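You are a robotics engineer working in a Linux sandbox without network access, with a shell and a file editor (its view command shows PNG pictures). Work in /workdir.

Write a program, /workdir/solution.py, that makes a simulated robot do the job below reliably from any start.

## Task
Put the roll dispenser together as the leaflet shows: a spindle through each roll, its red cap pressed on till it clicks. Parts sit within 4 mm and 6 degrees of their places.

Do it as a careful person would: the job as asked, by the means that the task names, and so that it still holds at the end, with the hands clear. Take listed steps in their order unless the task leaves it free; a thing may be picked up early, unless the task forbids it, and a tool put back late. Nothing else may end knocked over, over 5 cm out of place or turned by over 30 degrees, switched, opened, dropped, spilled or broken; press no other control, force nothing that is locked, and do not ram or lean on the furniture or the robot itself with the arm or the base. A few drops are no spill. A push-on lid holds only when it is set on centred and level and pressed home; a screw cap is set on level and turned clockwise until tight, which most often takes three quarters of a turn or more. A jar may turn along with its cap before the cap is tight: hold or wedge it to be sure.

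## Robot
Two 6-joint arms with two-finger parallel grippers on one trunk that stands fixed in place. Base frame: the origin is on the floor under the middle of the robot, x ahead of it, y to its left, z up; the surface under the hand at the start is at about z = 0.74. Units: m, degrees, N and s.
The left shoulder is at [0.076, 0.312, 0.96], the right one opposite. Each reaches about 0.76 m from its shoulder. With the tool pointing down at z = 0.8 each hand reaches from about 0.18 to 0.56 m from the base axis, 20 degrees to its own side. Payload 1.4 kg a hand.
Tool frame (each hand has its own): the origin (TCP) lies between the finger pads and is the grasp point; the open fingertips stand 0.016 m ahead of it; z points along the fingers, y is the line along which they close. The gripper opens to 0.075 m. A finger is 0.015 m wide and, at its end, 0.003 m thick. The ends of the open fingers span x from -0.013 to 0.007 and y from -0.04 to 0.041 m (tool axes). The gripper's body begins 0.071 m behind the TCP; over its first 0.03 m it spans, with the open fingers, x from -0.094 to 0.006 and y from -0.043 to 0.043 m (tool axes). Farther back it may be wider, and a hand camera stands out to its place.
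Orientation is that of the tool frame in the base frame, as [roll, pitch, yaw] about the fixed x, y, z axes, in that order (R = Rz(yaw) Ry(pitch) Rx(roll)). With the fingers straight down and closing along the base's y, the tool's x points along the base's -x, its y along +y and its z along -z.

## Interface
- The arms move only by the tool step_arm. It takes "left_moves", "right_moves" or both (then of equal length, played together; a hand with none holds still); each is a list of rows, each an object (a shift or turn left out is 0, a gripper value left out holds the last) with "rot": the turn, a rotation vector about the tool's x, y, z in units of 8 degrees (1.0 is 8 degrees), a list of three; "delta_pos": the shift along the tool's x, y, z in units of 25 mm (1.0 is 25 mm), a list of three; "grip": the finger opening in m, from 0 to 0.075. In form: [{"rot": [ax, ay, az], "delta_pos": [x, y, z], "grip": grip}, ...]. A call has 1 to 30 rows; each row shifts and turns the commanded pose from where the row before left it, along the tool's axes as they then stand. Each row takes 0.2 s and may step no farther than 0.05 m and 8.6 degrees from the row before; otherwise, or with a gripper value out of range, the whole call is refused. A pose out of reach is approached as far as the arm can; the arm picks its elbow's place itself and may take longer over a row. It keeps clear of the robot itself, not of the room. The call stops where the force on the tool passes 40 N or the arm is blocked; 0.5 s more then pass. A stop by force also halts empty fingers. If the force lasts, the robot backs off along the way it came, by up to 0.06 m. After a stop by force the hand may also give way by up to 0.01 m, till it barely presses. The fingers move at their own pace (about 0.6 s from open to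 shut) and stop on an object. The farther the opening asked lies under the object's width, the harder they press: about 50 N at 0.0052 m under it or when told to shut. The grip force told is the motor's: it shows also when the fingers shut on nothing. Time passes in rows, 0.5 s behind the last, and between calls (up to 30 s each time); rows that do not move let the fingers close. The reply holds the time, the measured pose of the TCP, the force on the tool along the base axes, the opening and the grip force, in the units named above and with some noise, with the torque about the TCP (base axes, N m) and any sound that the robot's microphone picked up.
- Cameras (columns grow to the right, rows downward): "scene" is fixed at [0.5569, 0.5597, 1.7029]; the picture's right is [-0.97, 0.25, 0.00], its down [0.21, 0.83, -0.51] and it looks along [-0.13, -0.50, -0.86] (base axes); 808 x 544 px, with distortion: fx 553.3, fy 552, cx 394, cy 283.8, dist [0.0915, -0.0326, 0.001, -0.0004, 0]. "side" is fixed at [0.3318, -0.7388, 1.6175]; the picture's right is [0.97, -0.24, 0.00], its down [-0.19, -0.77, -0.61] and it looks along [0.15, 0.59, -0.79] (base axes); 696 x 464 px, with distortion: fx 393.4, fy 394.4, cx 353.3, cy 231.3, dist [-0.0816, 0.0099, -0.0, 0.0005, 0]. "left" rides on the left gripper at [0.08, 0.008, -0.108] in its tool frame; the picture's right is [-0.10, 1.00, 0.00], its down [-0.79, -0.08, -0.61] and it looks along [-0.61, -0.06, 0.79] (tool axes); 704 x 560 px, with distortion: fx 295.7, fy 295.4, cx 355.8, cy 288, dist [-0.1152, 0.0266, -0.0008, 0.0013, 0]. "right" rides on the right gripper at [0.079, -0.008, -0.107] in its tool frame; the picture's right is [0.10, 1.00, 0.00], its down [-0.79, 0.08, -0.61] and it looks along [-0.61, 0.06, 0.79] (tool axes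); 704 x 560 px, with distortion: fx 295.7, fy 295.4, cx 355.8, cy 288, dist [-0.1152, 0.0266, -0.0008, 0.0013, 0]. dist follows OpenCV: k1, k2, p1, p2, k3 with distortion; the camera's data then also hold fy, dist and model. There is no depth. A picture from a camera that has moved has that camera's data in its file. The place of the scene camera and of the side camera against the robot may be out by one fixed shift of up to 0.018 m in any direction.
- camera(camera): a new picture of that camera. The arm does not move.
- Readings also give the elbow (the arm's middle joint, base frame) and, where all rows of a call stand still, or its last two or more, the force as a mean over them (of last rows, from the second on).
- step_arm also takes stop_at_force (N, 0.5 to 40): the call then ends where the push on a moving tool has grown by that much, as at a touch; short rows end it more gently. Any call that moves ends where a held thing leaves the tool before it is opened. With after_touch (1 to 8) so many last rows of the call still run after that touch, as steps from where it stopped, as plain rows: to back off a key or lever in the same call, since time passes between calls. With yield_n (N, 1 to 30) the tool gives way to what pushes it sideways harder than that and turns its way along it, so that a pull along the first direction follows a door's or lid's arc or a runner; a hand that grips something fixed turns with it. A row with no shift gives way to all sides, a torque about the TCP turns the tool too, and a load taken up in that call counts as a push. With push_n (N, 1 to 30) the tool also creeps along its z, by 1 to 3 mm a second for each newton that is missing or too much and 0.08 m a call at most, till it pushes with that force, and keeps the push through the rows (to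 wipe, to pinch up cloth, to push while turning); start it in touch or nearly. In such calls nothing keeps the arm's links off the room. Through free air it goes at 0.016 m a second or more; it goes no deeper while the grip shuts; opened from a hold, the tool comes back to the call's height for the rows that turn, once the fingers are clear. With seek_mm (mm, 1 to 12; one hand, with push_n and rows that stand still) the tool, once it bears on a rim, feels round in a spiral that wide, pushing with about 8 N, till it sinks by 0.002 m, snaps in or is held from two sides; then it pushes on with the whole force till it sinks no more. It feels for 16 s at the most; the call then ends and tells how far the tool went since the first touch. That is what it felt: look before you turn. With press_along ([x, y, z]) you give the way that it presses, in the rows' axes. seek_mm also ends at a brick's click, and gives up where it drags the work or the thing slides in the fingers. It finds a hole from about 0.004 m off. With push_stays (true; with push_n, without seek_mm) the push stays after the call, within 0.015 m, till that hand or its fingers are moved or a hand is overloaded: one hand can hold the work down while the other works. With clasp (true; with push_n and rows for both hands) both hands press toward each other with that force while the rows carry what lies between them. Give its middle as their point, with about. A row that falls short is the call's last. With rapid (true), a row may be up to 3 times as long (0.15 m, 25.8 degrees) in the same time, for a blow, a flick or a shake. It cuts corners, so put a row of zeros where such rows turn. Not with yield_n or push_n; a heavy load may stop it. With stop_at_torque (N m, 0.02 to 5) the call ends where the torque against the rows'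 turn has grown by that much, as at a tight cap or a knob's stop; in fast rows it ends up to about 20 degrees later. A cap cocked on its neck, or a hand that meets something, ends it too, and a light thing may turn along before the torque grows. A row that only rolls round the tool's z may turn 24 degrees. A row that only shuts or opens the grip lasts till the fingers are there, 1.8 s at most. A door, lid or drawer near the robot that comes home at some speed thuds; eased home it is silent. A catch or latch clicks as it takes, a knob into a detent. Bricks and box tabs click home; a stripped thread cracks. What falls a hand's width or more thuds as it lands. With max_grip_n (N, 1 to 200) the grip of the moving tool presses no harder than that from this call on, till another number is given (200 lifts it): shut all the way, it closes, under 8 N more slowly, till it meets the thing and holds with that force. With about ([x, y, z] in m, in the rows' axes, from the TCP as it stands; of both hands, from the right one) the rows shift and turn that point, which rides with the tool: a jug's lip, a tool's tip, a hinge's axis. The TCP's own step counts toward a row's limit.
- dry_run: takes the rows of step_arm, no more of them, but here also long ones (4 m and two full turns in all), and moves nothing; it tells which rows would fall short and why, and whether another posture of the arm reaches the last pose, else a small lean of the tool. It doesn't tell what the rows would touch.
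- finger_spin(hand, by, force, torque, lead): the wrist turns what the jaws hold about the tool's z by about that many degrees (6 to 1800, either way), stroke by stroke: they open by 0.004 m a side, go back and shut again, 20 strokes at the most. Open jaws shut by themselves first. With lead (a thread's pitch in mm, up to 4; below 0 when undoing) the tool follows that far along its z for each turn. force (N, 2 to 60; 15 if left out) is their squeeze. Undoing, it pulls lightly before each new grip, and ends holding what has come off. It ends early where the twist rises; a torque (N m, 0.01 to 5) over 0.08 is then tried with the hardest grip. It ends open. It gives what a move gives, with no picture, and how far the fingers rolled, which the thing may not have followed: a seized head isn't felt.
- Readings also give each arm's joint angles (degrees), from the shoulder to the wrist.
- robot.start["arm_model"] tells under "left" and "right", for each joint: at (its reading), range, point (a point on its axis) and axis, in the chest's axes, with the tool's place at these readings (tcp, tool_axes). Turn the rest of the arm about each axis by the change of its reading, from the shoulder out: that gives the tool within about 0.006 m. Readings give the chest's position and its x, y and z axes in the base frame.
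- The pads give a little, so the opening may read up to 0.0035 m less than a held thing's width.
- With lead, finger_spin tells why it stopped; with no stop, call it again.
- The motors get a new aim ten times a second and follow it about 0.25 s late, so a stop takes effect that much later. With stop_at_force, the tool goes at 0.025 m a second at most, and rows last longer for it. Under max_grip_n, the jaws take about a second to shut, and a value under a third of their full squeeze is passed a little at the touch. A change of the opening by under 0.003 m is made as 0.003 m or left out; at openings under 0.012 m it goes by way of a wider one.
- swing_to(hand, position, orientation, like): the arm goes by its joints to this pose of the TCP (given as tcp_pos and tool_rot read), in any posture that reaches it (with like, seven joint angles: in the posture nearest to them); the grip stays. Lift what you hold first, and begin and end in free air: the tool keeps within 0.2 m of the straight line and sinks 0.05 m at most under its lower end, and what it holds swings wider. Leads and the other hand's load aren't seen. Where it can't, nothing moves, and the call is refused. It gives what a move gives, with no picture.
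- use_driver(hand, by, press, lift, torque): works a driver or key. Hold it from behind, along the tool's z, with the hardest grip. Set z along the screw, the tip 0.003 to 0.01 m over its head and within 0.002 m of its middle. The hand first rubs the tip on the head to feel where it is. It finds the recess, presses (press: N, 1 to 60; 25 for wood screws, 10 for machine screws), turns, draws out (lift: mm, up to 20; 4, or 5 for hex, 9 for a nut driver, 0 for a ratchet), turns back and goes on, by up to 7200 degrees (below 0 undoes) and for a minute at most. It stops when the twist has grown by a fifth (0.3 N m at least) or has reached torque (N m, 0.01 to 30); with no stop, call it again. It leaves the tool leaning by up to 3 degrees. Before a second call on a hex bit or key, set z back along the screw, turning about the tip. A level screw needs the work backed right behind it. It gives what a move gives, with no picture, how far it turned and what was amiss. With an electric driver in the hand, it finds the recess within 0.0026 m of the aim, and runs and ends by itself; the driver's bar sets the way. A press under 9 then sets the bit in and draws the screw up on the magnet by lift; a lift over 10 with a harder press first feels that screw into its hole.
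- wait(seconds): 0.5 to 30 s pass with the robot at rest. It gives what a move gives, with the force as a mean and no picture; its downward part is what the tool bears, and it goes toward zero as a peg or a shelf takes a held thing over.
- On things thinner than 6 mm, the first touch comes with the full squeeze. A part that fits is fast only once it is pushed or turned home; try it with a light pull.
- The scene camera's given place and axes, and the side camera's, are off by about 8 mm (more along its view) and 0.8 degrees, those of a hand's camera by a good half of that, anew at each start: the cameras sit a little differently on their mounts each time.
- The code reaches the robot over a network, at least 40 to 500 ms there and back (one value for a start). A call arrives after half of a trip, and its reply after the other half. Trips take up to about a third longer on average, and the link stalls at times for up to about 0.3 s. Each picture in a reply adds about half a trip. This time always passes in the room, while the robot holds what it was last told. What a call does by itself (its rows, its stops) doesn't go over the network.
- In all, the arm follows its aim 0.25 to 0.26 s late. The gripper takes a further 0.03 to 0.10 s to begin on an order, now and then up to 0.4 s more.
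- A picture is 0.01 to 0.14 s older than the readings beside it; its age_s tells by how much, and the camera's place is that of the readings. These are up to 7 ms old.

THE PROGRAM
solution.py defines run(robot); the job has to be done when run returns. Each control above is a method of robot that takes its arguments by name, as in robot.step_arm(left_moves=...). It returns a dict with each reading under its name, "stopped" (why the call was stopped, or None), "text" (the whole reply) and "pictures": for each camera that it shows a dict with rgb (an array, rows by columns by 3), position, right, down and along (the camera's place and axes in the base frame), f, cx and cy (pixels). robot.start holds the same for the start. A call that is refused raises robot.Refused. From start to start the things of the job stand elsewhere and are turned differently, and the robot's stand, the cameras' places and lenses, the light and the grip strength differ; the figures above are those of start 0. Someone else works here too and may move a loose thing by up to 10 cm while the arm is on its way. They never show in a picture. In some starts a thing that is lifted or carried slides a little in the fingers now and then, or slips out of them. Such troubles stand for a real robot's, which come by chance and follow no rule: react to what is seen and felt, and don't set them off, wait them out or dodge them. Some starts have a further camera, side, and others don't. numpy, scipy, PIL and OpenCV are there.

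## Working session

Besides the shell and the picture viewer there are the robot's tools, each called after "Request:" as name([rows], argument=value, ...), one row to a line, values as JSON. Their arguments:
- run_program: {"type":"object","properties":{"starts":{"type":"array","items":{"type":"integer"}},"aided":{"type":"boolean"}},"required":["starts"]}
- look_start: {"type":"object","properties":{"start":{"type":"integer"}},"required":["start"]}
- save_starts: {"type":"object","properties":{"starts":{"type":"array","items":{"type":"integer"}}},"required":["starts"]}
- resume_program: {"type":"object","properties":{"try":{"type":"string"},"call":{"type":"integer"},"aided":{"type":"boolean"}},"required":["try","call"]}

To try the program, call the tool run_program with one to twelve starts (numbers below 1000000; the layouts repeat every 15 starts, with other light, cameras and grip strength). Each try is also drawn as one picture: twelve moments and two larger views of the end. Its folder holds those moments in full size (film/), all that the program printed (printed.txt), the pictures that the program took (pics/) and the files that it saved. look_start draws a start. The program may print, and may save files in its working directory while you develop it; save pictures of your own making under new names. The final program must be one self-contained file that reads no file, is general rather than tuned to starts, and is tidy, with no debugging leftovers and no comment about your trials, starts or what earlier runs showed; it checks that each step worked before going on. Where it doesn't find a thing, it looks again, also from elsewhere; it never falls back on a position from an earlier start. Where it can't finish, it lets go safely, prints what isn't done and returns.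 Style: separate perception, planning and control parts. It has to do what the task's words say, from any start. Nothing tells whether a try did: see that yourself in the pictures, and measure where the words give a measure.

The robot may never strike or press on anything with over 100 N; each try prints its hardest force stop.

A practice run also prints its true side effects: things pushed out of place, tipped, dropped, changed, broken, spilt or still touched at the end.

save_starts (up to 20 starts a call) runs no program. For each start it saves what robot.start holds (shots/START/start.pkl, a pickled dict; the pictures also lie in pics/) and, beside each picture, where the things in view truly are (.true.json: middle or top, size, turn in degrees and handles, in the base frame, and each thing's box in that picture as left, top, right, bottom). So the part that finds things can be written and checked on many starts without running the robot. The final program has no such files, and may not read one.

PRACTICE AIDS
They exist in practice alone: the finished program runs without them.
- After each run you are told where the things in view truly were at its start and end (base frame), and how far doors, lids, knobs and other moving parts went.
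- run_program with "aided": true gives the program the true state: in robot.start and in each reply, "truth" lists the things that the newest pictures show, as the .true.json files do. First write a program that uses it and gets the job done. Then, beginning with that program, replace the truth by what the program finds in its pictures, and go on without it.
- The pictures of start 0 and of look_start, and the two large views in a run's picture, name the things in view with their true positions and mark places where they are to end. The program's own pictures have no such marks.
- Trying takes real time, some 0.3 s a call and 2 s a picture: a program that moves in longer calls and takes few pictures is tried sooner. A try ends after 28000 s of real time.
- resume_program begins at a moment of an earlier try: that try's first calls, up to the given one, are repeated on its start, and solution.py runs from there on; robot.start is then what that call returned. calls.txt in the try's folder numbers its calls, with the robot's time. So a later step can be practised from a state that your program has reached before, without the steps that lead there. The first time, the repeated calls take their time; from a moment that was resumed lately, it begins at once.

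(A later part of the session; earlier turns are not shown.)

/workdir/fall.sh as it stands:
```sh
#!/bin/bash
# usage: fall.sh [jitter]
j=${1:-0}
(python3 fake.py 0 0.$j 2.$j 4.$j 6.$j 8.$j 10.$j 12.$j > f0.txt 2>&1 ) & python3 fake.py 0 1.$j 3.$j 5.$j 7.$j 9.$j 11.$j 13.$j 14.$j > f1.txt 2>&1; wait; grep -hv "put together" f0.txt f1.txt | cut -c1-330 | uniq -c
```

```bash
cd /workdir && cat src/k_job.py
```

```text
# ======================================================================================
# The job
# ======================================================================================
FRAME_SHARE = 7.5
PRESSES = (4, 8, 12, 16, 21, 26, 31, 36)
SPINDLE_ENDS = ((-SPINDLE_HALF, 0, 0), (KNOB_FACE, 0, 0))
BAR_HOLES = ((-0.09, 0, 0), (0.09, 0, 0))
Step = namedtuple('Step', 'title work')


class Job(Handler):
    """Does the leaflet's steps in their order, always the first one that isn't done."""

    def __init__(self, robot):
        super().__init__(robot)
        self.site, self.adjusted = None, dict.fromkeys(ROLLS + SPINDLES, 0)

    def open_steps(self):
        belief, steps = self.belief, []
        if not self.frame_is_placed():
            steps.append(Step('setting up the frame', self.place_frame))
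        for cradle, name in enumerate(ROLLS):
            if not belief.seated([name], cradle):
                steps.append(Step(f'laying in the {name}', functools.partial(self.seat_roll, cradle)))
            elif abs(belief.local[name][0, 3]) > 2.5 * MM and self.adjusted[name] < 3:
                steps.append(Step(f'centring the {name}', functools.partial(self.adjust, name, cradle, 0.0)))
            spindle = belief.seated(SPINDLES, cradle)
            if spindle and belief.local[spindle][0, 3] > SPINDLE_HOME + 3 * MM and self.adjusted[spindle] < 3:
                steps.append(Step(f'pushing {spindle} home', functools.partial(self.adjust, spindle, cradle, SPINDLE_STOP)))
        for names, work in ((SPINDLES, self.fit_spindle), (CAPS, self.fit_cap)):
            steps += [Step(f'fitting {name}', work) for name in names[3 - len(self.open_cradles(names)):]]
        if belief.parent.get('bar') != 'frame':
            steps.append(Step('fitting the guide bar', self.fit_bar))
        return steps

    def open_cradles(self, names):
        return [cradle for cradle in range(3) if not self.belief.seated(names, cradle)]

    def unfitted(self, names):
        """Those of the things that aren't in the frame yet; it looks for one if it knows of none."""
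        names = [name for name in names if self.belief.parent.get(name) != 'frame']
        if not any(map(self.belief.knows, names)):
            self.find(names[0])
        return [name for name in names if self.belief.knows(name)]

    def run(self):
        failures, checked = {}, False
        self.attempt(self.begin)
        for _ in range(60):
            steps = self.open_steps()
            step = steps[0] if steps else Step('the last look', self.inspect)
            if checked and not steps or failures.get(step.title, 0) > 5:
                break
            worked = self.attempt(step.work)
            failures[step.title] = failures.get(step.title, 0) + (not worked)
            checked = worked and not steps
        self.clear_hands()
        left = [step.title for step in self.open_steps()]
        print('Not done: ' + ', '.join(left) if left else 'The dispenser is put together.')

    def attempt(self, work):
        """Returns whether the work went through; if not, the hands are free and clear again."""
        try:
            if work != self.begin:
                self.need('frame')
            work()
            return True
        except Trouble as trouble:
            self.recover(trouble)
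            return False

    def begin(self):
        for camera in (*self.fixed_cameras, *HANDS):
            picture = self.robot.start['pictures'][camera]
            self.eyes.see(camera, picture, self.arms.reading(camera) if camera in HANDS else None)
        self.look_from_afar()
        self.survey()
        self.look_from_afar()
        self.need('frame', 'rest', *ROLLS, 'bar', *CAPS)

    def inspect(self):
        self.look_over(self.belief.pose('frame')[:3, 3])
        self.look_from_afar()

    def recover(self, trouble):
        print(f'Trying again: {trouble}')
        self.clear_hands()
        for camera in self.fixed_cameras:
            self.look(camera)

    def clear_hands(self):
        """Lays down what the hands hold and takes them out of the way, as far as that works."""
        for action, hand in itertools.product((self.empty_hand, self.park), HANDS):
            try:
                action(hand)
            except Trouble as trouble:
                print(f'While clearing the hands: {trouble}')

    def empty_hand(self, hand):
        belief, name = self.belief, self.belief.load(hand)
        self.arms.exert({hand: NO_PUSH})
        if name and name != 'frame' and belief.knows('frame'):
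            try:
                return self.lay_down(hand, spot_station(belief, name, [belief.pose('frame')]))
            except Trouble:
                name = belief.load(hand)
        if name:
            self.set_down_here(hand, name)
        if name or belief.pose(hand)[2, 3] < TABLE + 0.075:
            self.let_go(hand, float(np.clip(belief.opening[hand] + 0.012, 0.042, OPEN)))
        return None

    def set_down_here(self, hand, name):
        """Lowers the load till it touches what is under it."""
        belief, start = self.belief, self.belief.pose(hand)
        drop = belief.pose(name)[2, 3] - stance(name)[2, 3]
        belief.forget(name)
        for depth in np.arange(0.01, drop + 0.01, 0.01):
            self.arms.line(hand, shifted(start, EZ * -min(depth, drop)), speed=0.05)
            if self.arms.miss(hand, shifted(start, EZ * -min(depth, drop))) > 5 * MM:
                break

    def in_frame(self, name):
        return self.belief.relative(name, 'frame')[0]

    def fix_to_frame(self, name, place):
        self.belief.put(name, 'frame', place, spread((2.5, 1, 1), 0.6))

    def line_up(self, hand, place, camera, points, sag=0.0):
        """Brings the load, which may sag in the fingers by some degrees, to a place on the frame by sight."""
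        belief, checked = self.belief, False
        for _ in range(4):
            self.go(hand, self.tool_at(hand, place), beside_other=camera != hand)
            load = belief.load(hand)
            belief.loosen(load, grip_play(belief.local[load], np.array([0.5, 0.1, 0.5]) * sag, np.array([0.1, 1, 0.25]) * sag))
            if not self.look(camera, ['frame']) & {'frame', *belief.children('frame')} and not checked:
                self.find('frame')
                checked = True
            self.need('frame')
            if self.load_miss(hand, place, points) < 0.008:
                return self.settle_load(hand, place, 1.5 * MM, points)
        raise Trouble(f'the {belief.load(hand)} does not line up with the frame')

    def tool_at(self, hand, place):
        return self.tool_for(hand, self.belief.pose('frame') @ place)

    def load_miss(self, hand, place, points=((0, 0, 0),)):
        """How far the worst of these points of the load is from where the place on the frame would have it."""
        return norm(apply(self.in_frame(self.belief.load(hand)), points) - apply(place, points), axis=1).max()

    def settle_load(self, hand, place, tolerance, points=((0, 0, 0),)):
        held = apply(self.belief.local[self.belief.load(hand)], points)
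        self.arms.settle(hand, self.tool_at(hand, place), tolerance, held)

    def feel_for(self, hand, across, is_in):
        """Rubs a load that bears on a rim round in ever wider circles, till it is in."""
        for radius in (2.5 * MM, 4.5 * MM):
            if not is_in():
                tool, angles = self.belief.pose(hand), np.arange(13) * np.pi / 6
                circle = np.c_[np.cos(angles), np.sin(angles)] @ self.belief.pose('frame')[:3, across].T * radius
                self.arms.line(hand, *(shifted(tool, shift) for shift in circle), tool, speed=0.025)

    def route_on_frame(self, hand, station):
        return inverse(self.belief.pose('frame')) @ self.route(hand, station)

    # ---- the frame ----
    def frame_is_placed(self):
        if self.site is None or not self.belief.knows('frame'):
            return False
        twist = twist_between(self.site, self.belief.pose('frame'))
        return bool(self.belief.children('frame')) or norm(twist[:2]) < 0.03 and abs(twist[5]) < 8 * DEG

    def place_frame(self):
        """Brings the frame nearer to its site, or shifts a thing that is in its way."""
        belief = self.belief
        if self.site is None:
            self.site = belief.pose('frame') if belief.children('frame') else choose_site(belief)
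            return
        slide = plan_slide(belief, self.site)
        if slide.in_the_way:
            self.shift(slide.in_the_way[0], slide.way)
            return
        hand = self.take('frame', *FITTING['frame'], lambda: [slide_station(plan_slide(belief, self.site))])
        slide = plan_slide(belief, self.site)
        grasp = hand and belief.relative(hand, 'frame')[0]
        choice = hand and not slide.in_the_way and keep_grasp(belief, hand, grasp, [slide_station(slide)])
        if not choice:
            self.site = None
            raise Trouble('the frame cannot be slid to its site')
        self.slide_frame(hand, slide_station(slide).places[choice.picks[0], ::-1])

    def slide_frame(self, hand, way):
        """The hand bears most of the weight, while the far edge stays on the table."""
        belief, arms = self.belief, self.arms
        belief.grasped('frame', hand)
        local = belief.local['frame']
        tools = way @ inverse(local)
        arms.exert({hand: Push(EZ * FRAME_SHARE, local[:3, 3] * (0, 0.55, 0))})
        arms.line(hand, *shifted(tools, EZ * 0.003), speed=0.06)
        arms.settle(hand, shifted(tools[-1], EZ * 0.003), 4 * MM, TOOL_POINTS)
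        arms.exert({hand: NO_PUSH})
        arms.line(hand, flat_pose(0, 0, tools[-1, 2, 3] - belief.pose(hand)[2, 3], 0) @ belief.pose(hand), ease=True)
        belief.laid_down('frame')
        self.let_go(hand, HOLDS['frame'].opening)
        self.confirm(hand, 'frame')

    # ---- the rolls ----
    def seat_roll(self, cradle):
        belief, arms, name = self.belief, self.arms, ROLLS[cradle]

        def station():
            return seat_station(belief, name, on_axis(cradle, up=0.002))
        hand = self.fetch(name, lambda: [station()])
        seat, above = self.route_on_frame(hand, station())
        self.line_up(hand, above, hand, ((-0.1, 0, 0), (0.1, 0, 0)))
        for height, speed in ((0.022, 0.06), (0.008, 0.05), (-0.002, 0.04)):
            arms.line(hand, self.tool_at(hand, shifted(seat, EZ * height)), speed=speed)
            if self.load_miss(hand, shifted(seat, EZ * height), ((-0.1, 0, 0), (0.1, 0, 0))) > 9 * MM:
                arms.line(hand, self.tool_at(hand, above))
                raise Trouble(f'the {name} does not go down into its cradle')
        self.leave(hand, name, cradle)

    def leave(self, hand, name, cradle):
        """Lets go of a roll or a spindle that lies in its cradle."""
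        x = self.in_frame(name)[0, 3]
        self.fix_to_frame(name, on_axis(cradle, x if name in ROLLS else max(x, SPINDLE_STOP)))
        self.let_go(hand, 0.053 if name in ROLLS else 0.042)
        self.confirm(hand, name)

    def confirm(self, hand, name):
        """Makes sure by a look that a part stayed where it was left."""
        if name not in self.look(hand, [name]):
            self.find(name)

    def adjust(self, name, cradle, x):
        """Moves a roll or a spindle along its cradle."""
        belief = self.belief
        self.adjusted[name] += 1
        hand = self.take(name, *FITTING[name], lambda: [])
        if hand:
            way = belief.pose('frame')[:3, 0] * (x - belief.local[name][0, 3])
            belief.grasped(name, hand)
            tool = shifted(belief.pose(hand), way + EZ * 0.5 * MM)
            self.arms.line(hand, tool, speed=0.02)
            self.arms.settle(hand, tool, 1 * MM if name in ROLLS else 2 * MM)
            self.leave(hand, name, cradle)

    # ---- the spindles ----
    def choose_part(self, names, station):
        """The part and the cradle that go together most easily; where none do, it makes room."""
        belief = self.belief
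        for _ in range(4):
            parts = self.unfitted(names)
            pairs = list(itertools.product(parts, self.open_cradles(names)))
            choices = [choose_grasp(belief, *FITTING[name], [pick_station(belief, name), station(belief, name, cradle)])
                       for name, cradle in pairs]
            if any(choices):
                return min(zip(choices, pairs), key=lambda entry: entry[0].cost if entry[0] else np.inf)[1]
            frame = belief.pose('frame')
            blocking = [name for name in loose_things(belief) + belief.children('rest') if in_lanes(belief, frame, name)]
            targets = [station(belief, parts[0], cradle) for cradle in self.open_cradles(names)]
            targets = [target for target in targets if choose_grasp(belief, *FITTING[parts[0]], [target])]
            if targets:
                self.shift(parts[0], [frame], targets[:1])
            elif blocking:
                self.shift(blocking[0], [frame])
        raise Trouble(f'the {names[0].split()[0]}s cannot be brought to the frame')

    def fit_spindle(self):
        belief = self.belief
        name, cradle = self.choose_part(SPINDLES, lane_station)
        self.fetch(name, lambda: [lane_station(belief, name, cradle)])
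        for aside in (0, 15, -15, 0):
            lane, through = Lane(*self.route_on_frame('right', lane_station(belief, name, cradle))), False
            self.aim_spindle(lane, aside)
            try:
                through = self.enter(lane) and self.push_home(lane)
            finally:
                if not through and belief.load('right'):
                    self.draw_out(lane)
            if through:
                belief.loosen(ROLLS[cradle], spread((3, 0, 0), 0))
                return self.leave('right', name, cradle)
        raise Trouble('the spindle does not go through its roll')

    def aim_spindle(self, lane, aside):
        """The left hand's camera finds the tip in two views: one from the caps' side, and one across that."""
        def rays(azimuths, tilts):
            return downward(heading(self.belief.pose('frame')) + np.array(azimuths) * DEG, tilts)
        if not (self.watch_tip(lane, rays((aside - 10, aside, aside + 10), (48, 55, 62)))
                or self.watch_tip(lane, rays(range(-40, 41, 20), (40, 50, 60, 68)))):
            raise Trouble('the left hand finds no place to watch from')
        self.line_up('right', lane.raised, 'left', SPINDLE_ENDS, sag=4)
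        first = unit(apply(self.belief.pose(self.belief.load('right')), SPINDLE_ENDS[0]) - self.belief.pose('camera left')[:3, 3])
        others = rays(range(-90, 91, 15), (12, 24, 36, 48))
        if self.watch_tip(lane, others[others @ first < np.cos(27 * DEG)]):
            self.line_up('right', lane.raised, 'left', SPINDLE_ENDS)

    def watch_tip(self, lane, rays):
        """Returns whether the left hand found a view along one of the rays, clear of the right hand's way."""
        belief = self.belief
        targets = apply(belief.pose('frame'), [*apply(lane.raised, SPINDLE_ENDS), *lattice((0, WALL), CRADLES, [AXIS_HEIGHT])])
        tools = [self.tool_at('right', place) for place in (lane.home, lane.before_far_slot, lane.deep, lane.midway, lane.raised)]
        postures = belief.joints_for('right', [*tools, backed(tools[0], HOVER), belief.pose('right')])[0]
        view = plan_view(belief, ['left'], targets, rays, (0.22, 0.26, 0.3), postures)
        if view:
            self.go(*view, OPEN, beside_other=True)
        return view is not None

    def slide(self, place, speed=0.025):
        """Moves the spindle; returns whether it got there. Where its tip bumps, the hand lags and nods."""
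        self.arms.line('right', self.tool_at('right', place), speed=speed)
        tip, knob = apply(self.in_frame(self.belief.load('right')), SPINDLE_ENDS) - apply(place, SPINDLE_ENDS)
        return knob[0] < 4.5 * MM and abs(tip[1]) < 8 * MM and tip[2] > -8 * MM

    def enter(self, lane):
        """Returns whether the tip went through the near wall and along the roll's core."""
        self.slide(lane.start, 0.05)
        self.settle_load('right', lane.start, 1.5 * MM, SPINDLE_ENDS)
        return (all(map(self.slide, (lane.in_slot, lane.sunk, lane.at_core, lane.entered)))
                and all(self.slide(place, 0.06) for place in (lane.midway, lane.deep, lane.before_far_slot)))

    def push_home(self, lane):
        """Returns whether the tip found the far slot; where it bumps, it backs off and aims a little aside."""
        for aside, up in ((0, 0), (0, 4), (3.5, 2), (-3.5, 2), (0, 8), (0, -4)):
            before, *steps = (with_tip_moved(place, np.array([0, aside, up]) * MM) for place in lane[3:0:-1])
            self.settle_load('right', before, 2 * MM, SPINDLE_ENDS)
            if all(map(self.slide, steps)):
                self.slide(shifted(lane.home, EX * (SPINDLE_STOP - SPINDLE_HOME - 0.002)))
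                return True
            self.arms.line('right', self.tool_at('right', lane.before_far_slot), speed=0.04, ease=True)
            self.look('left')
        return False

    def draw_out(self, lane):
        x = self.in_frame(self.belief.load('right'))[0, 3]
        places = [place for place in lane[:-2] if place[0, 3] > x] + [lane.start, lane.raised]
        self.arms.line('right', *(self.tool_at('right', place) for place in places), speed=0.06, ease=True)

    # ---- the caps ----
    def fit_cap(self):
        belief = self.belief
        for name in self.unfitted(CAPS):
            self.tell_mouth(name)
        name, cradle = self.choose_part(CAPS, cap_station)
        spindle = belief.seated(SPINDLES, cradle)
        self.fetch(name, lambda: [cap_station(belief, name, cradle)])
        self.hold_knob(spindle)
        clicked = self.press_cap(name, cradle, spindle)
        self.let_go('right', 0.042)
        if not clicked:
            belief.mouth_votes[name] = 0.0
            raise Trouble('the cap does not click on')
        self.confirm('left', name)

    def hold_knob(self, spindle):
        """The right hand holds the spindle against the push."""
        belief = self.belief

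        def plan(last):
            stations = [pick_station(belief, spindle)]
            return choose_grasp(belief, ['right'], KNOB_GRASPS, stations) or choose_grasp(belief, ['right'], KNOB_GRASPS, stations, True)
        ready = self.approach(spindle, plan)
        if ready is None:
            raise Trouble('the right hand cannot reach the knob')
        self.close_in(*ready, spindle)
        belief.loosen(spindle, spread((1, 0.7, 0.7), 0.3))

    def press_cap(self, name, cradle, spindle):
        """Returns whether the cap clicked on; the left hand has then let go of it."""
        belief, arms = self.belief, self.arms
        home, start, above = self.route_on_frame('left', cap_station(belief, name, cradle))
        self.go('left', self.tool_at('left', above), beside_other=True)
        for aside, up in ((0, 0), (0, 0), (0, 3), (0, -3), (3, 0), (-3, 0)):
            arms.line('left', self.tool_at('left', start), speed=0.05, ease=True)
            self.look('left')
            x = self.in_frame(spindle)[0, 3]
            tip = on_axis(cradle, x - SPINDLE_HALF)[:3, 3] + np.array([0, aside, up]) * MM
            near, on = (pose(tip + EX * way, home[:3, :3]) for way in (-CAP_HALF - 0.006, -0.001))
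            arms.line('left', self.tool_at('left', near), speed=0.03)
            self.settle_load('left', near, 0.8 * MM)
            if self.push_on(name, on):
                self.fix_to_frame(name, on_axis(cradle, x + CAP_HOME - SPINDLE_HOME))
                self.let_go('left', 0.042)
                return True
        arms.line('left', self.tool_at('left', start), self.tool_at('left', above), speed=0.05, ease=True)
        return False

    def push_on(self, name, place):
        """Slides the cap onto the tip and presses ever harder; returns whether it clicked."""
        belief, arms = self.belief, self.arms
        clicks, knob, axis = arms.clicks, belief.pose('right')[:3, 3], belief.pose('frame')[:3, 0]

        def shortfall():
            return place[0, 3] - self.in_frame(name)[0, 3] + (belief.pose('right')[:3, 3] - knob) @ axis
        arms.line('left', self.tool_at('left', place), speed=0.02)
        self.feel_for('left', [1, 2], lambda: shortfall() < 4.5 * MM)
        for force in PRESSES if shortfall() < 6.5 * MM else ():
            pushes = {'left': Push(axis * force, belief.local[name][:3, 3]), 'right': Push(-axis * force, np.zeros(3))}
            if arms.clicks > clicks or arms.exert(pushes):
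                break
        arms.exert(dict.fromkeys(HANDS, NO_PUSH))
        return arms.clicks > clicks

    # ---- the guide bar ----
    def fit_bar(self):
        belief, arms = self.belief, self.arms
        hand = self.fetch('bar', lambda: [seat_station(belief, 'bar', BAR_SEAT)])
        seat, above = self.route_on_frame(hand, seat_station(belief, 'bar', BAR_SEAT))
        self.line_up(hand, above, hand, BAR_HOLES)

        def height():
            return apply(self.in_frame('bar'), BAR_HOLES)[:, 2].max() - seat[2, 3]
        for x, y in ((0, 0), (0, 0), (3, 0), (-3, 0), (0, 3), (0, -3)):
            near, over, on = (shifted(seat, np.array([x, y, z]) * MM) for z in (26, 21, 5))
            arms.line(hand, self.tool_at(hand, near), speed=0.05, ease=True)
            self.look(hand)
            arms.line(hand, self.tool_at(hand, over), speed=0.03)
            self.settle_load(hand, over, 0.8 * MM, BAR_HOLES)
            arms.line(hand, self.tool_at(hand, on), speed=0.025)
            self.feel_for(hand, [0, 1], lambda: height() < 10.5 * MM)
            if height() < 10.5 * MM:
                arms.line(hand, shifted(belief.pose(hand), EZ * -(height() + 0.002)), speed=0.025)
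                self.look(hand)
                if height() < 7 * MM:
                    self.fix_to_frame('bar', BAR_SEAT)
                    self.let_go(hand, 0.026)
                    return self.confirm(hand, 'bar')
        arms.line(hand, self.tool_at(hand, above), ease=True)
        raise Trouble('the guide bar does not go onto its pegs')
```

```bash
cd /workdir && cat src/j_hands.py
```

```text
# ======================================================================================
# Control: looking, taking and laying down
# ======================================================================================
PARKING = {hand: pose((0.27, 0.42 * SIDE[hand], 0.97), TOOL_DOWN) for hand in HANDS}
SURVEY = [(hand, pose((x, y * SIDE[hand], z), tool_turn(azimuth * SIDE[hand] * DEG, lean * DEG, spin * SIDE[hand] * DEG)))
          for hand in ('right', 'left')
          for x, y, z, azimuth, lean, spin in ((0.36, 0.36, 0.95, 0, 10, 0), (0.40, 0.12, 0.93, -25, 20, 50))]


class Handler:
    """The skills that all steps of the job share."""

    def __init__(self, robot):
        self.robot, self.belief = robot, Belief()
        self.eyes, self.arms = Eyes(self.belief), Arms(robot, self.belief)
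        self.fixed_cameras = [name for name in FIXED_CAMERAS if name in robot.start['pictures']]

    # ---- moving ----
    def go(self, hand, tool, opening=None, beside_other=False):
        """Brings a hand to a pose; the other one makes way unless they are to work together."""
        belief, arms, other = self.belief, self.arms, OTHER[hand]
        if arms.miss(hand, tool) < 0.015 and (opening is None or abs(opening - belief.opening[hand]) < 3 * MM):
            return arms.settle(hand, tool, points=TOOL_POINTS)
        if not beside_other and norm(belief.pose(other)[:2, 3] - tool[:2, 3]) < 0.33:
            self.park(other)
        way = arms.way_to(hand, tool, opening)
        if way is None and not beside_other:
            self.park(other)
            way = arms.way_to(hand, tool, opening)
        if way is None:
            raise Trouble(f'the {hand} hand has no clear way')
        return arms.travel(hand, way, opening)

    def park(self, hand):
        if self.arms.miss(hand, PARKING[hand]) > 0.03 and not self.belief.load(hand):
            way = self.arms.way_to(hand, PARKING[hand])
            self.arms.travel(hand, way or [self.arms.joints_for(hand, PARKING[hand])], speed=0.22 if way else 0.08)

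    def back_off(self, hand, distance=HOVER):
        """Draws the fingers back as far as the joints allow, or else upward."""
        tool = self.belief.pose(hand)
        ways = [[backed(tool, along), shifted(backed(tool, along), EZ * up)]
                for along, up in ((distance, 0), (0.03, distance - 0.03), (0.0, distance), (0.03, 0))]
        rooms = [min(self.belief.joints_for(hand, way)[1].min(), 0) for way in ways]
        self.arms.line(hand, *ways[np.argmax(rooms)], ease=True)

    # ---- looking ----
    def look(self, camera, wanted=()):
        picture = self.robot.camera(camera=camera)['pictures'][camera]
        return self.eyes.see(camera, picture, self.arms.reading(camera) if camera in HANDS else None, wanted)

    def look_from_afar(self):
        for hand in HANDS:
            self.park(hand)
        return set().union(*map(self.look, self.fixed_cameras))

    def free_hands(self):
        return [hand for hand in HANDS if not self.belief.load(hand)]

    def look_at(self, targets, rays, wanted=(), distances=(0.2, 0.26, 0.32)):
        """Looks at some points with a free hand's camera, along one of the rays."""
        view = plan_view(self.belief, self.free_hands(), np.array(targets), rays, distances)
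        if view is None:
            return set()
        self.go(*view, OPEN)
        return self.look(view[0], wanted)

    def look_over(self, point, wanted=(), reach=0.1):
        """Looks down on the surroundings of a point."""
        targets = point + np.vstack([np.zeros(3), lattice((-reach, reach), (-reach, reach), [0])])
        return self.look_at(targets, downward(np.arange(8) * np.pi / 4, (15, 35)), wanted, (0.26, 0.32))

    def survey(self, wanted=None):
        """Looks over the table with each free hand, which also shows how its joints' readings are off."""
        for hand, tool in SURVEY:
            if hand in self.free_hands() and not (wanted and self.belief.knows(wanted)):
                if self.belief.joints_for(hand, tool)[1] > 0 and Space(self.belief, hand).hand_gaps(tool, OPEN) > 0.02:
                    self.go(hand, tool, OPEN)
                    self.look(hand)

    def find(self, name):
        """Looks for a thing that isn't where it was believed to be, from one place after another.

        A part on the frame counts as there till a picture shows its place empty.
        """
        belief = self.belief
        for camera in self.fixed_cameras:
            if name in self.look(camera, [name]):
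                return
        place = belief.pose(name)[:3, 3] if belief.knows(name) else belief.lost_at.get(name)
        if place is not None and name in self.look_over(np.r_[place[:2], TABLE], [name]):
            return
        if belief.parent.get(name) == 'frame':
            return
        belief.forget(name)
        self.look_from_afar()
        self.survey(name)
        if not belief.knows(name):
            raise Trouble(f'the {name} is nowhere to be seen')

    def need(self, *names):
        for name in names:
            if not self.belief.knows(name):
                self.find(name)

    def tell_mouth(self, name):
        """Looks at a loose cap's ends till it is plain which one is open."""
        belief = self.belief
        for tilts in ((50, 60), (35, 45), (55, 65)):
            if name not in lying_about(belief, CAPS) or belief.mouth_votes[name] >= 0.6:
                return
            cap = belief.pose(name)
            azimuths = heading(cap) + np.array([-20, 0, 20, 160, 180, 200]) * DEG
            self.look_at([cap[:3, 3]], downward(azimuths, tilts), [name])
        belief.mouth_votes[name] = max(belief.mouth_votes[name], 0.6 * belief.knows(name))

    # ---- taking ----
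    def approach(self, name, plan):
        """Hovers over a thing till the plan, given the last one, agrees with what the hand's camera shows."""
        belief, choice, looked, checked = self.belief, None, None, False
        for _ in range(7):
            self.tell_mouth(name)
            self.need(name, 'frame')
            choice = plan(choice)
            if choice is None:
                return None
            tool = pick_station(belief, name).places[choice.picks[0], 0] @ choice.grasp
            if looked == choice.hand and self.arms.miss(choice.hand, backed(tool, HOVER)) < 0.012:
                return choice.hand, tool
            self.go(choice.hand, backed(tool, HOVER), pick_station(belief, name).opening)
            looked = choice.hand
            if name not in self.look(choice.hand, [name]) and not checked:
                self.find(name)
                checked = True
        raise Trouble(f'the {name} does not stay where it is seen')

    def take(self, name, hands, grasps, targets):
        """Grips a thing in a way that suits the stations that it goes to; returns the hand, or None if none does."""
        belief, arms = self.belief, self.arms

        def plan(last):
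            stations = [pick_station(belief, name), *targets()]
            return last and keep_grasp(belief, last.hand, last.grasp, stations) or choose_grasp(belief, hands, grasps, stations)
        ready = self.approach(name, plan)
        if ready is None:
            return None
        hand, tool = ready
        self.close_in(hand, tool, name)
        return hand

    def close_in(self, hand, tool, name):
        """Goes down onto a thing and shuts the fingers on it."""
        arms, hold, opening = self.arms, HOLDS[name], self.belief.opening[hand]
        arms.line(hand, backed(tool, 0.03), speed=0.07)
        arms.settle(hand, backed(tool, 0.03), 3 * MM)
        arms.line(hand, tool, speed=0.06)
        if arms.miss(hand, tool) < 7 * MM:
            arms.settle(hand, tool)
            if -4 * MM < arms.grip(hand, 0.0, hold.force) - hold.width < 3 * MM:
                return
        arms.grip(hand, opening)
        self.back_off(hand)
        raise Trouble(f'the {hand} hand did not get hold of the {name}')

    def lift(self, hand, name, height=0.06):
        self.belief.grasped(name, hand)
        tool = self.belief.pose(hand)
        if self.belief.joints_for(hand, shifted(tool, EZ * height))[1] > 0:
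            self.arms.line(hand, shifted(tool, EZ * 0.02), shifted(tool, EZ * height), speed=0.07)
        else:
            self.arms.line(hand, shifted(backed(tool, 0.01), EZ * 0.01), backed(tool, height), speed=0.07)

    def fetch(self, name, targets):
        """Takes a thing up for fitting; one that lies awkwardly is first laid down elsewhere."""
        for _ in range(3):
            hand = self.take(name, *FITTING[name], targets)
            if hand:
                self.lift(hand, name)
                return hand
            self.shift(name, [self.belief.pose('frame')], targets())
        raise Trouble(f'no grasp fits the {name}')

    def shift(self, name, sites, targets=()):
        """Moves a thing to a free spot that is clear of the frame's work at the sites."""
        spots = spot_station(self.belief, name, sites, targets)
        hand = self.take(name, HANDS, SHIFTING[name], lambda: [spots])
        if hand:
            self.lift(hand, name)
            self.lay_down(hand, spot_station(self.belief, name, sites, targets))
        else:
            self.hook(name)

    def hook(self, name):
        """Draws a thing that no grasp reaches nearer with the shut fingers."""
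        for step in range(3):
            plan = plan_hook(self.belief, name)
            if plan is None:
                raise Trouble(f'the {name} is out of reach')
            hand, first, last = plan
            if step and self.arms.miss(hand, backed(first, HOVER)) < 0.012:
                break
            self.go(hand, backed(first, HOVER), OPEN)
            self.look(hand, [name])
        self.go(hand, backed(first, HOVER), OPEN)
        self.arms.grip(hand, 0.0)
        self.arms.line(hand, backed(first, 0.03), first, speed=0.05)
        self.arms.settle(hand, first)
        self.arms.line(hand, last, speed=0.04)
        self.arms.line(hand, shifted(last, (first - last)[:3, 3] * 0.1))
        self.back_off(hand)
        self.belief.forget(name)
        self.find(name)

    # ---- laying down ----
    def route(self, hand, station):
        """The station's row of poses that suits the way in which the hand holds its load."""
        name = self.belief.load(hand)
        choice = keep_grasp(self.belief, hand, upright_grasp(self.belief.local[name]), [station])
        if choice is None:
            raise Trouble(f'the {name} cannot be brought there as it is held')
        return station.places[choice.picks[0]]

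    def tool_for(self, hand, place):
        """The tool's pose that brings its load to a place."""
        return place @ upright_grasp(self.belief.local[self.belief.load(hand)])

    def lay_down(self, hand, spots):
        belief, name = self.belief, self.belief.load(hand)
        spot, above = self.route(hand, spots)
        self.go(hand, self.tool_for(hand, above))
        self.look(hand)
        self.arms.line(hand, self.tool_for(hand, shifted(spot, EZ * 0.012)))
        self.arms.line(hand, self.tool_for(hand, shifted(spot, EZ * -0.002)), speed=0.04)
        belief.laid_down(name)
        self.let_go(hand, HOLDS[name].opening)
        self.look(hand, [name])

    def let_go(self, hand, opening):
        self.arms.grip(hand, opening)
        self.back_off(hand)
```

```bash
cd /workdir && ./fall.sh 2>&1 | tail -40; cat src/x_dev.py; cat build.py
```

```text
      1 == 0: t 499 calls 258 pics 51 compute 20 (worst 11.3) real~24 min frame [395.  40.] -84 takes 15 
      1 == 2: t 471 calls 244 pics 48 compute 16 (worst 8.4) real~22 min frame [365.  40.] -84 takes 14 {('fit_bar', 'bar', 'frame'): -0.9}
      1 == 4: t 529 calls 272 pics 54 compute 20 (worst 9.2) real~25 min frame [ 455. -160.] -96 takes 16 
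      1 == 6: t 495 calls 255 pics 51 compute 14 (worst 6.4) real~24 min frame [365. 240.] -72 takes 15 {('fit_bar', 'bar', 'frame'): -0.9}
      1 == 8: t 576 calls 296 pics 59 compute 21 (worst 9.1) real~27 min frame [425. 340.] -108 takes 18 
      1 == 10: t 581 calls 295 pics 60 compute 16 (worst 5.6) real~27 min frame [365. 340.] -96 takes 18 
      1 == 12: t 462 calls 244 pics 48 compute 15 (worst 7.6) real~22 min frame [380.  60.] -72 takes 14 
      1 == 1: t 545 calls 281 pics 57 compute 16 (worst 6.4) real~26 min frame [440. 300.] -108 takes 17 
      1 == 3: t 512 calls 264 pics 53 compute 16 (worst 6.3) real~24 min frame [350. 120.] -84 takes 15 {('fit_bar', 'bar', 'frame'): -0.9}
      1 == 5: t 523 calls 270 pics 53 compute 25 (worst 15.1) real~25 min frame [ 350. -180.] -78 takes 16 
      1 == 7: t 490 calls 256 pics 51 compute 14 (worst 6.3) real~23 min frame [410. 100.] -66 takes 15 
      1 == 9: t 485 calls 255 pics 51 compute 13 (worst 6.6) real~23 min frame [380. 100.] -102 takes 15 
      1 == 11: t 551 calls 281 pics 57 compute 21 (worst 9.4) real~26 min frame [ 365. -220.] -114 takes 17 {('shift', 'right', 'table'): -0.2}
      1 == 13: t 458 calls 243 pics 48 compute 13 (worst 5.8) real~22 min frame [425. 100.] -78 takes 14 {('fit_bar', 'bar', 'frame'): -0.1}
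      1 == 14: t 598 calls 302 pics 60 compute 23 (worst 9.7) real~28 min frame [ 470. -140.] -96 takes 18 {('fit_bar', 'bar', 'frame'): -0.7}
import pickle, time, os, traceback
np.set_printoptions(precision=1, suppress=True, linewidth=200)
TW = np.array([MM]*3+[DEG]*3)
KIND={'dispenser frame':['frame'],'spindle rest':['rest'],'food bag refill':['green roll'],'cling film refill':['white roll'],'baking paper refill':['brown roll'],'guide bar':['bar'],'spindle':list(SPINDLES),'end cap':list(CAPS)}
TRACE = open('trace.txt', 'w')
def say(*a):
    print(*a, file=TRACE, flush=True)
class Recorder:
    def __init__(self, robot):
        self.robot, self.start, self.Refused, self.calls = robot, robot.start, robot.Refused, 0
        self.file = open('log.pkl', 'wb'); pickle.dump(('start', {}, robot.start), self.file); self.truth = robot.start.get('truth')
    def __getattr__(self, name):
        def call(**kw):
            r = getattr(self.robot, name)(**kw); self.calls += 1
            pickle.dump((name, kw, r), self.file); self.file.flush()
            if name == 'camera': self.truth = r.get('truth')
            return r
        return call
def short(n): return n.replace('spindle ', 's').replace(' roll', '').replace('ap ', '')
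def compare(B, TR, names=THINGS):
    out = []
    for n in names:
        if not B.knows(n): out.append(short(n)+':-'); continue
        T = B.pose(n); c = [t for t in TR or [] if n in KIND.get(t['name'], []) and 'centre' in t]
        if not c: out.append('%s:(%d,%d,%d/%d)' % (short(n), *(T[:3, 3]/MM).round(), round(heading(T)/DEG))); continue
        t = min(c, key=lambda t: norm(t['centre'][:2]-T[:2, 3])); yaw = t['yaw']-(90 if n in SPINDLES+CAPS else 0)
        d = (apply(T, (0, 0, .029 if n == 'frame' else .012 if n == 'rest' else 0))-t['centre'])/MM
        out.append('%s:%d,%d,%d/%d' % (short(n), *d.round(), round(wrap(heading(T)/DEG-yaw, 180 if n in ROLLS+('bar', 'rest') else 360))))
    return ' '.join(out)
def stack():
    return [f.name for f in traceback.extract_stack() if f.filename.endswith('solution.py') or f.filename == '<string>']
class DevArms(Arms):
    def play(self, aims, grips=None, **options):
        try:
            return super().play(aims, grips, **options)
        finally:
            r, B = self.reply, self.belief
            for h in aims:
                load = B.load(h); rel = ''
                if load and load != 'frame' and B.knows('frame'):
                    T = B.relative(load, 'frame')[0]
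                    if norm(T[:3, 3]) < 0.32:
                        rel = 'on frame %s %s' % (apply(T, (-.133, 0, 0) if load in SPINDLES else (-.09, 0, 0) if load not in CAPS else (0, 0, 0))/MM, apply(T, (.111, 0, 0))/MM if load in SPINDLES else apply(T, (.09, 0, 0))/MM if load not in CAPS else T[:3, 0]/DEG)
                say('  %d t%.0f %s %s n%d at%s F%s w%.1f lead%s push%.0f' % (self.robot.calls, r['time'], '>'.join([f.name for f in traceback.extract_stack()][-4:-1]), h[0].upper(), len(aims[h]), (B.pose(h)[:3, 3]/MM).round().astype(int), np.round(r[h+'_wrist_force']).astype(int), r[h+'_width']/MM, np.round(self.spare_lead(h)/DEG).astype(int), norm(self.push[h].force)), rel, r['stopped'] or '', r.get('heard') or '')
class DevJob(Job):
    def __init__(self, robot):
        super().__init__(Recorder(robot))
        self.arms = DevArms(self.robot, self.belief)
        self.steps_run = 0
    def state(self):
        return ({k: v for k, v in self.belief.__dict__.items() if k != 'shapes'}, {k: v for k, v in self.eyes.__dict__.items() if k != 'belief'},
                {'aim': self.arms.aim, 'push': {h: tuple(p) for h, p in self.arms.push.items()}}, {k: v for k, v in self.__dict__.items() if k not in ('robot', 'belief', 'eyes', 'arms') and not callable(v)})
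    def load(self, path):
        b, e, a, j = pickle.load(open(path, 'rb')); self.belief.__dict__.update(b); self.eyes.__dict__.update(e); self.arms.aim = a['aim']; self.__dict__.update(j)
        self.begin = lambda: None
    def look(self, camera, wanted=()):
        picture = self.robot.camera(camera=camera)['pictures'][camera]
        pickle.dump(self.state()+(wanted,), open('pre%d.pkl' % self.robot.calls, 'wb'))
        before, t = set(self.belief.known()), time.process_time()
        seen = self.eyes.see(camera, picture, self.arms.reading(camera) if camera in HANDS else None, wanted)
        B = self.belief; lost = [n for n in before if not B.knows(n)]
        say('%d LOOK %s by %s %.1fs' % (self.robot.calls, camera, traceback.extract_stack()[-2].name, time.process_time()-t), compare(B, self.robot.truth, [n for n in THINGS if n in seen and n != 'leaflet']),
            *(['MISSED', n] for n in wanted if n not in seen), *(['LOST', n] for n in lost))
        return seen
    def recover(self, trouble):
        say('TROUBLE', trouble, [f.name for f in traceback.extract_tb(trouble.__traceback__)]); print('  call', self.robot.calls)
        super().recover(trouble)
def traced(name):
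    def method(self, *a, **k):
        pickle.dump(self.state(), open('step%d.pkl' % self.robot.calls, 'wb'))
        say('==== %s%s after call %d t%.0f' % (name, a, self.robot.calls, self.arms.reply['time']))
        return getattr(Job, name)(self, *a, **k)
    return method
for _name in ('place_frame', 'seat_roll', 'adjust', 'fit_spindle', 'fit_cap', 'fit_bar', 'inspect'):
    setattr(DevJob, _name, traced(_name))
RESUME, MOST_TROUBLES = None, 6
class Enough(Exception): pass
def run(robot):
    job = DevJob(robot)
    if RESUME: job.load(RESUME)
    recover, count = job.recover, [0]
    def limited(trouble):
        count[0] += 1
        if count[0] > MOST_TROUBLES: say('TROUBLE', trouble); raise Enough(str(trouble))
        recover(trouble)
    job.recover = limited
    try: job.run()
    except Exception: traceback.print_exc(limit=-5); say(traceback.format_exc())
    say('END', job.robot.calls, compare(job.belief, job.robot.truth))
    for n in job.belief.children('frame'): say('   ', n, job.belief.local[n][:3, 3]/MM)
import sys,glob
files=sorted(glob.glob('/workdir/src/[a-w]_*.py'))+['/workdir/src/'+a for a in sys.argv[1:]]
open('/workdir/solution.py','w').write('\n\n'.join(open(f).read().strip('\n')+'\n' for f in files))
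compile(open('/workdir/solution.py').read(),'solution.py','exec')
```

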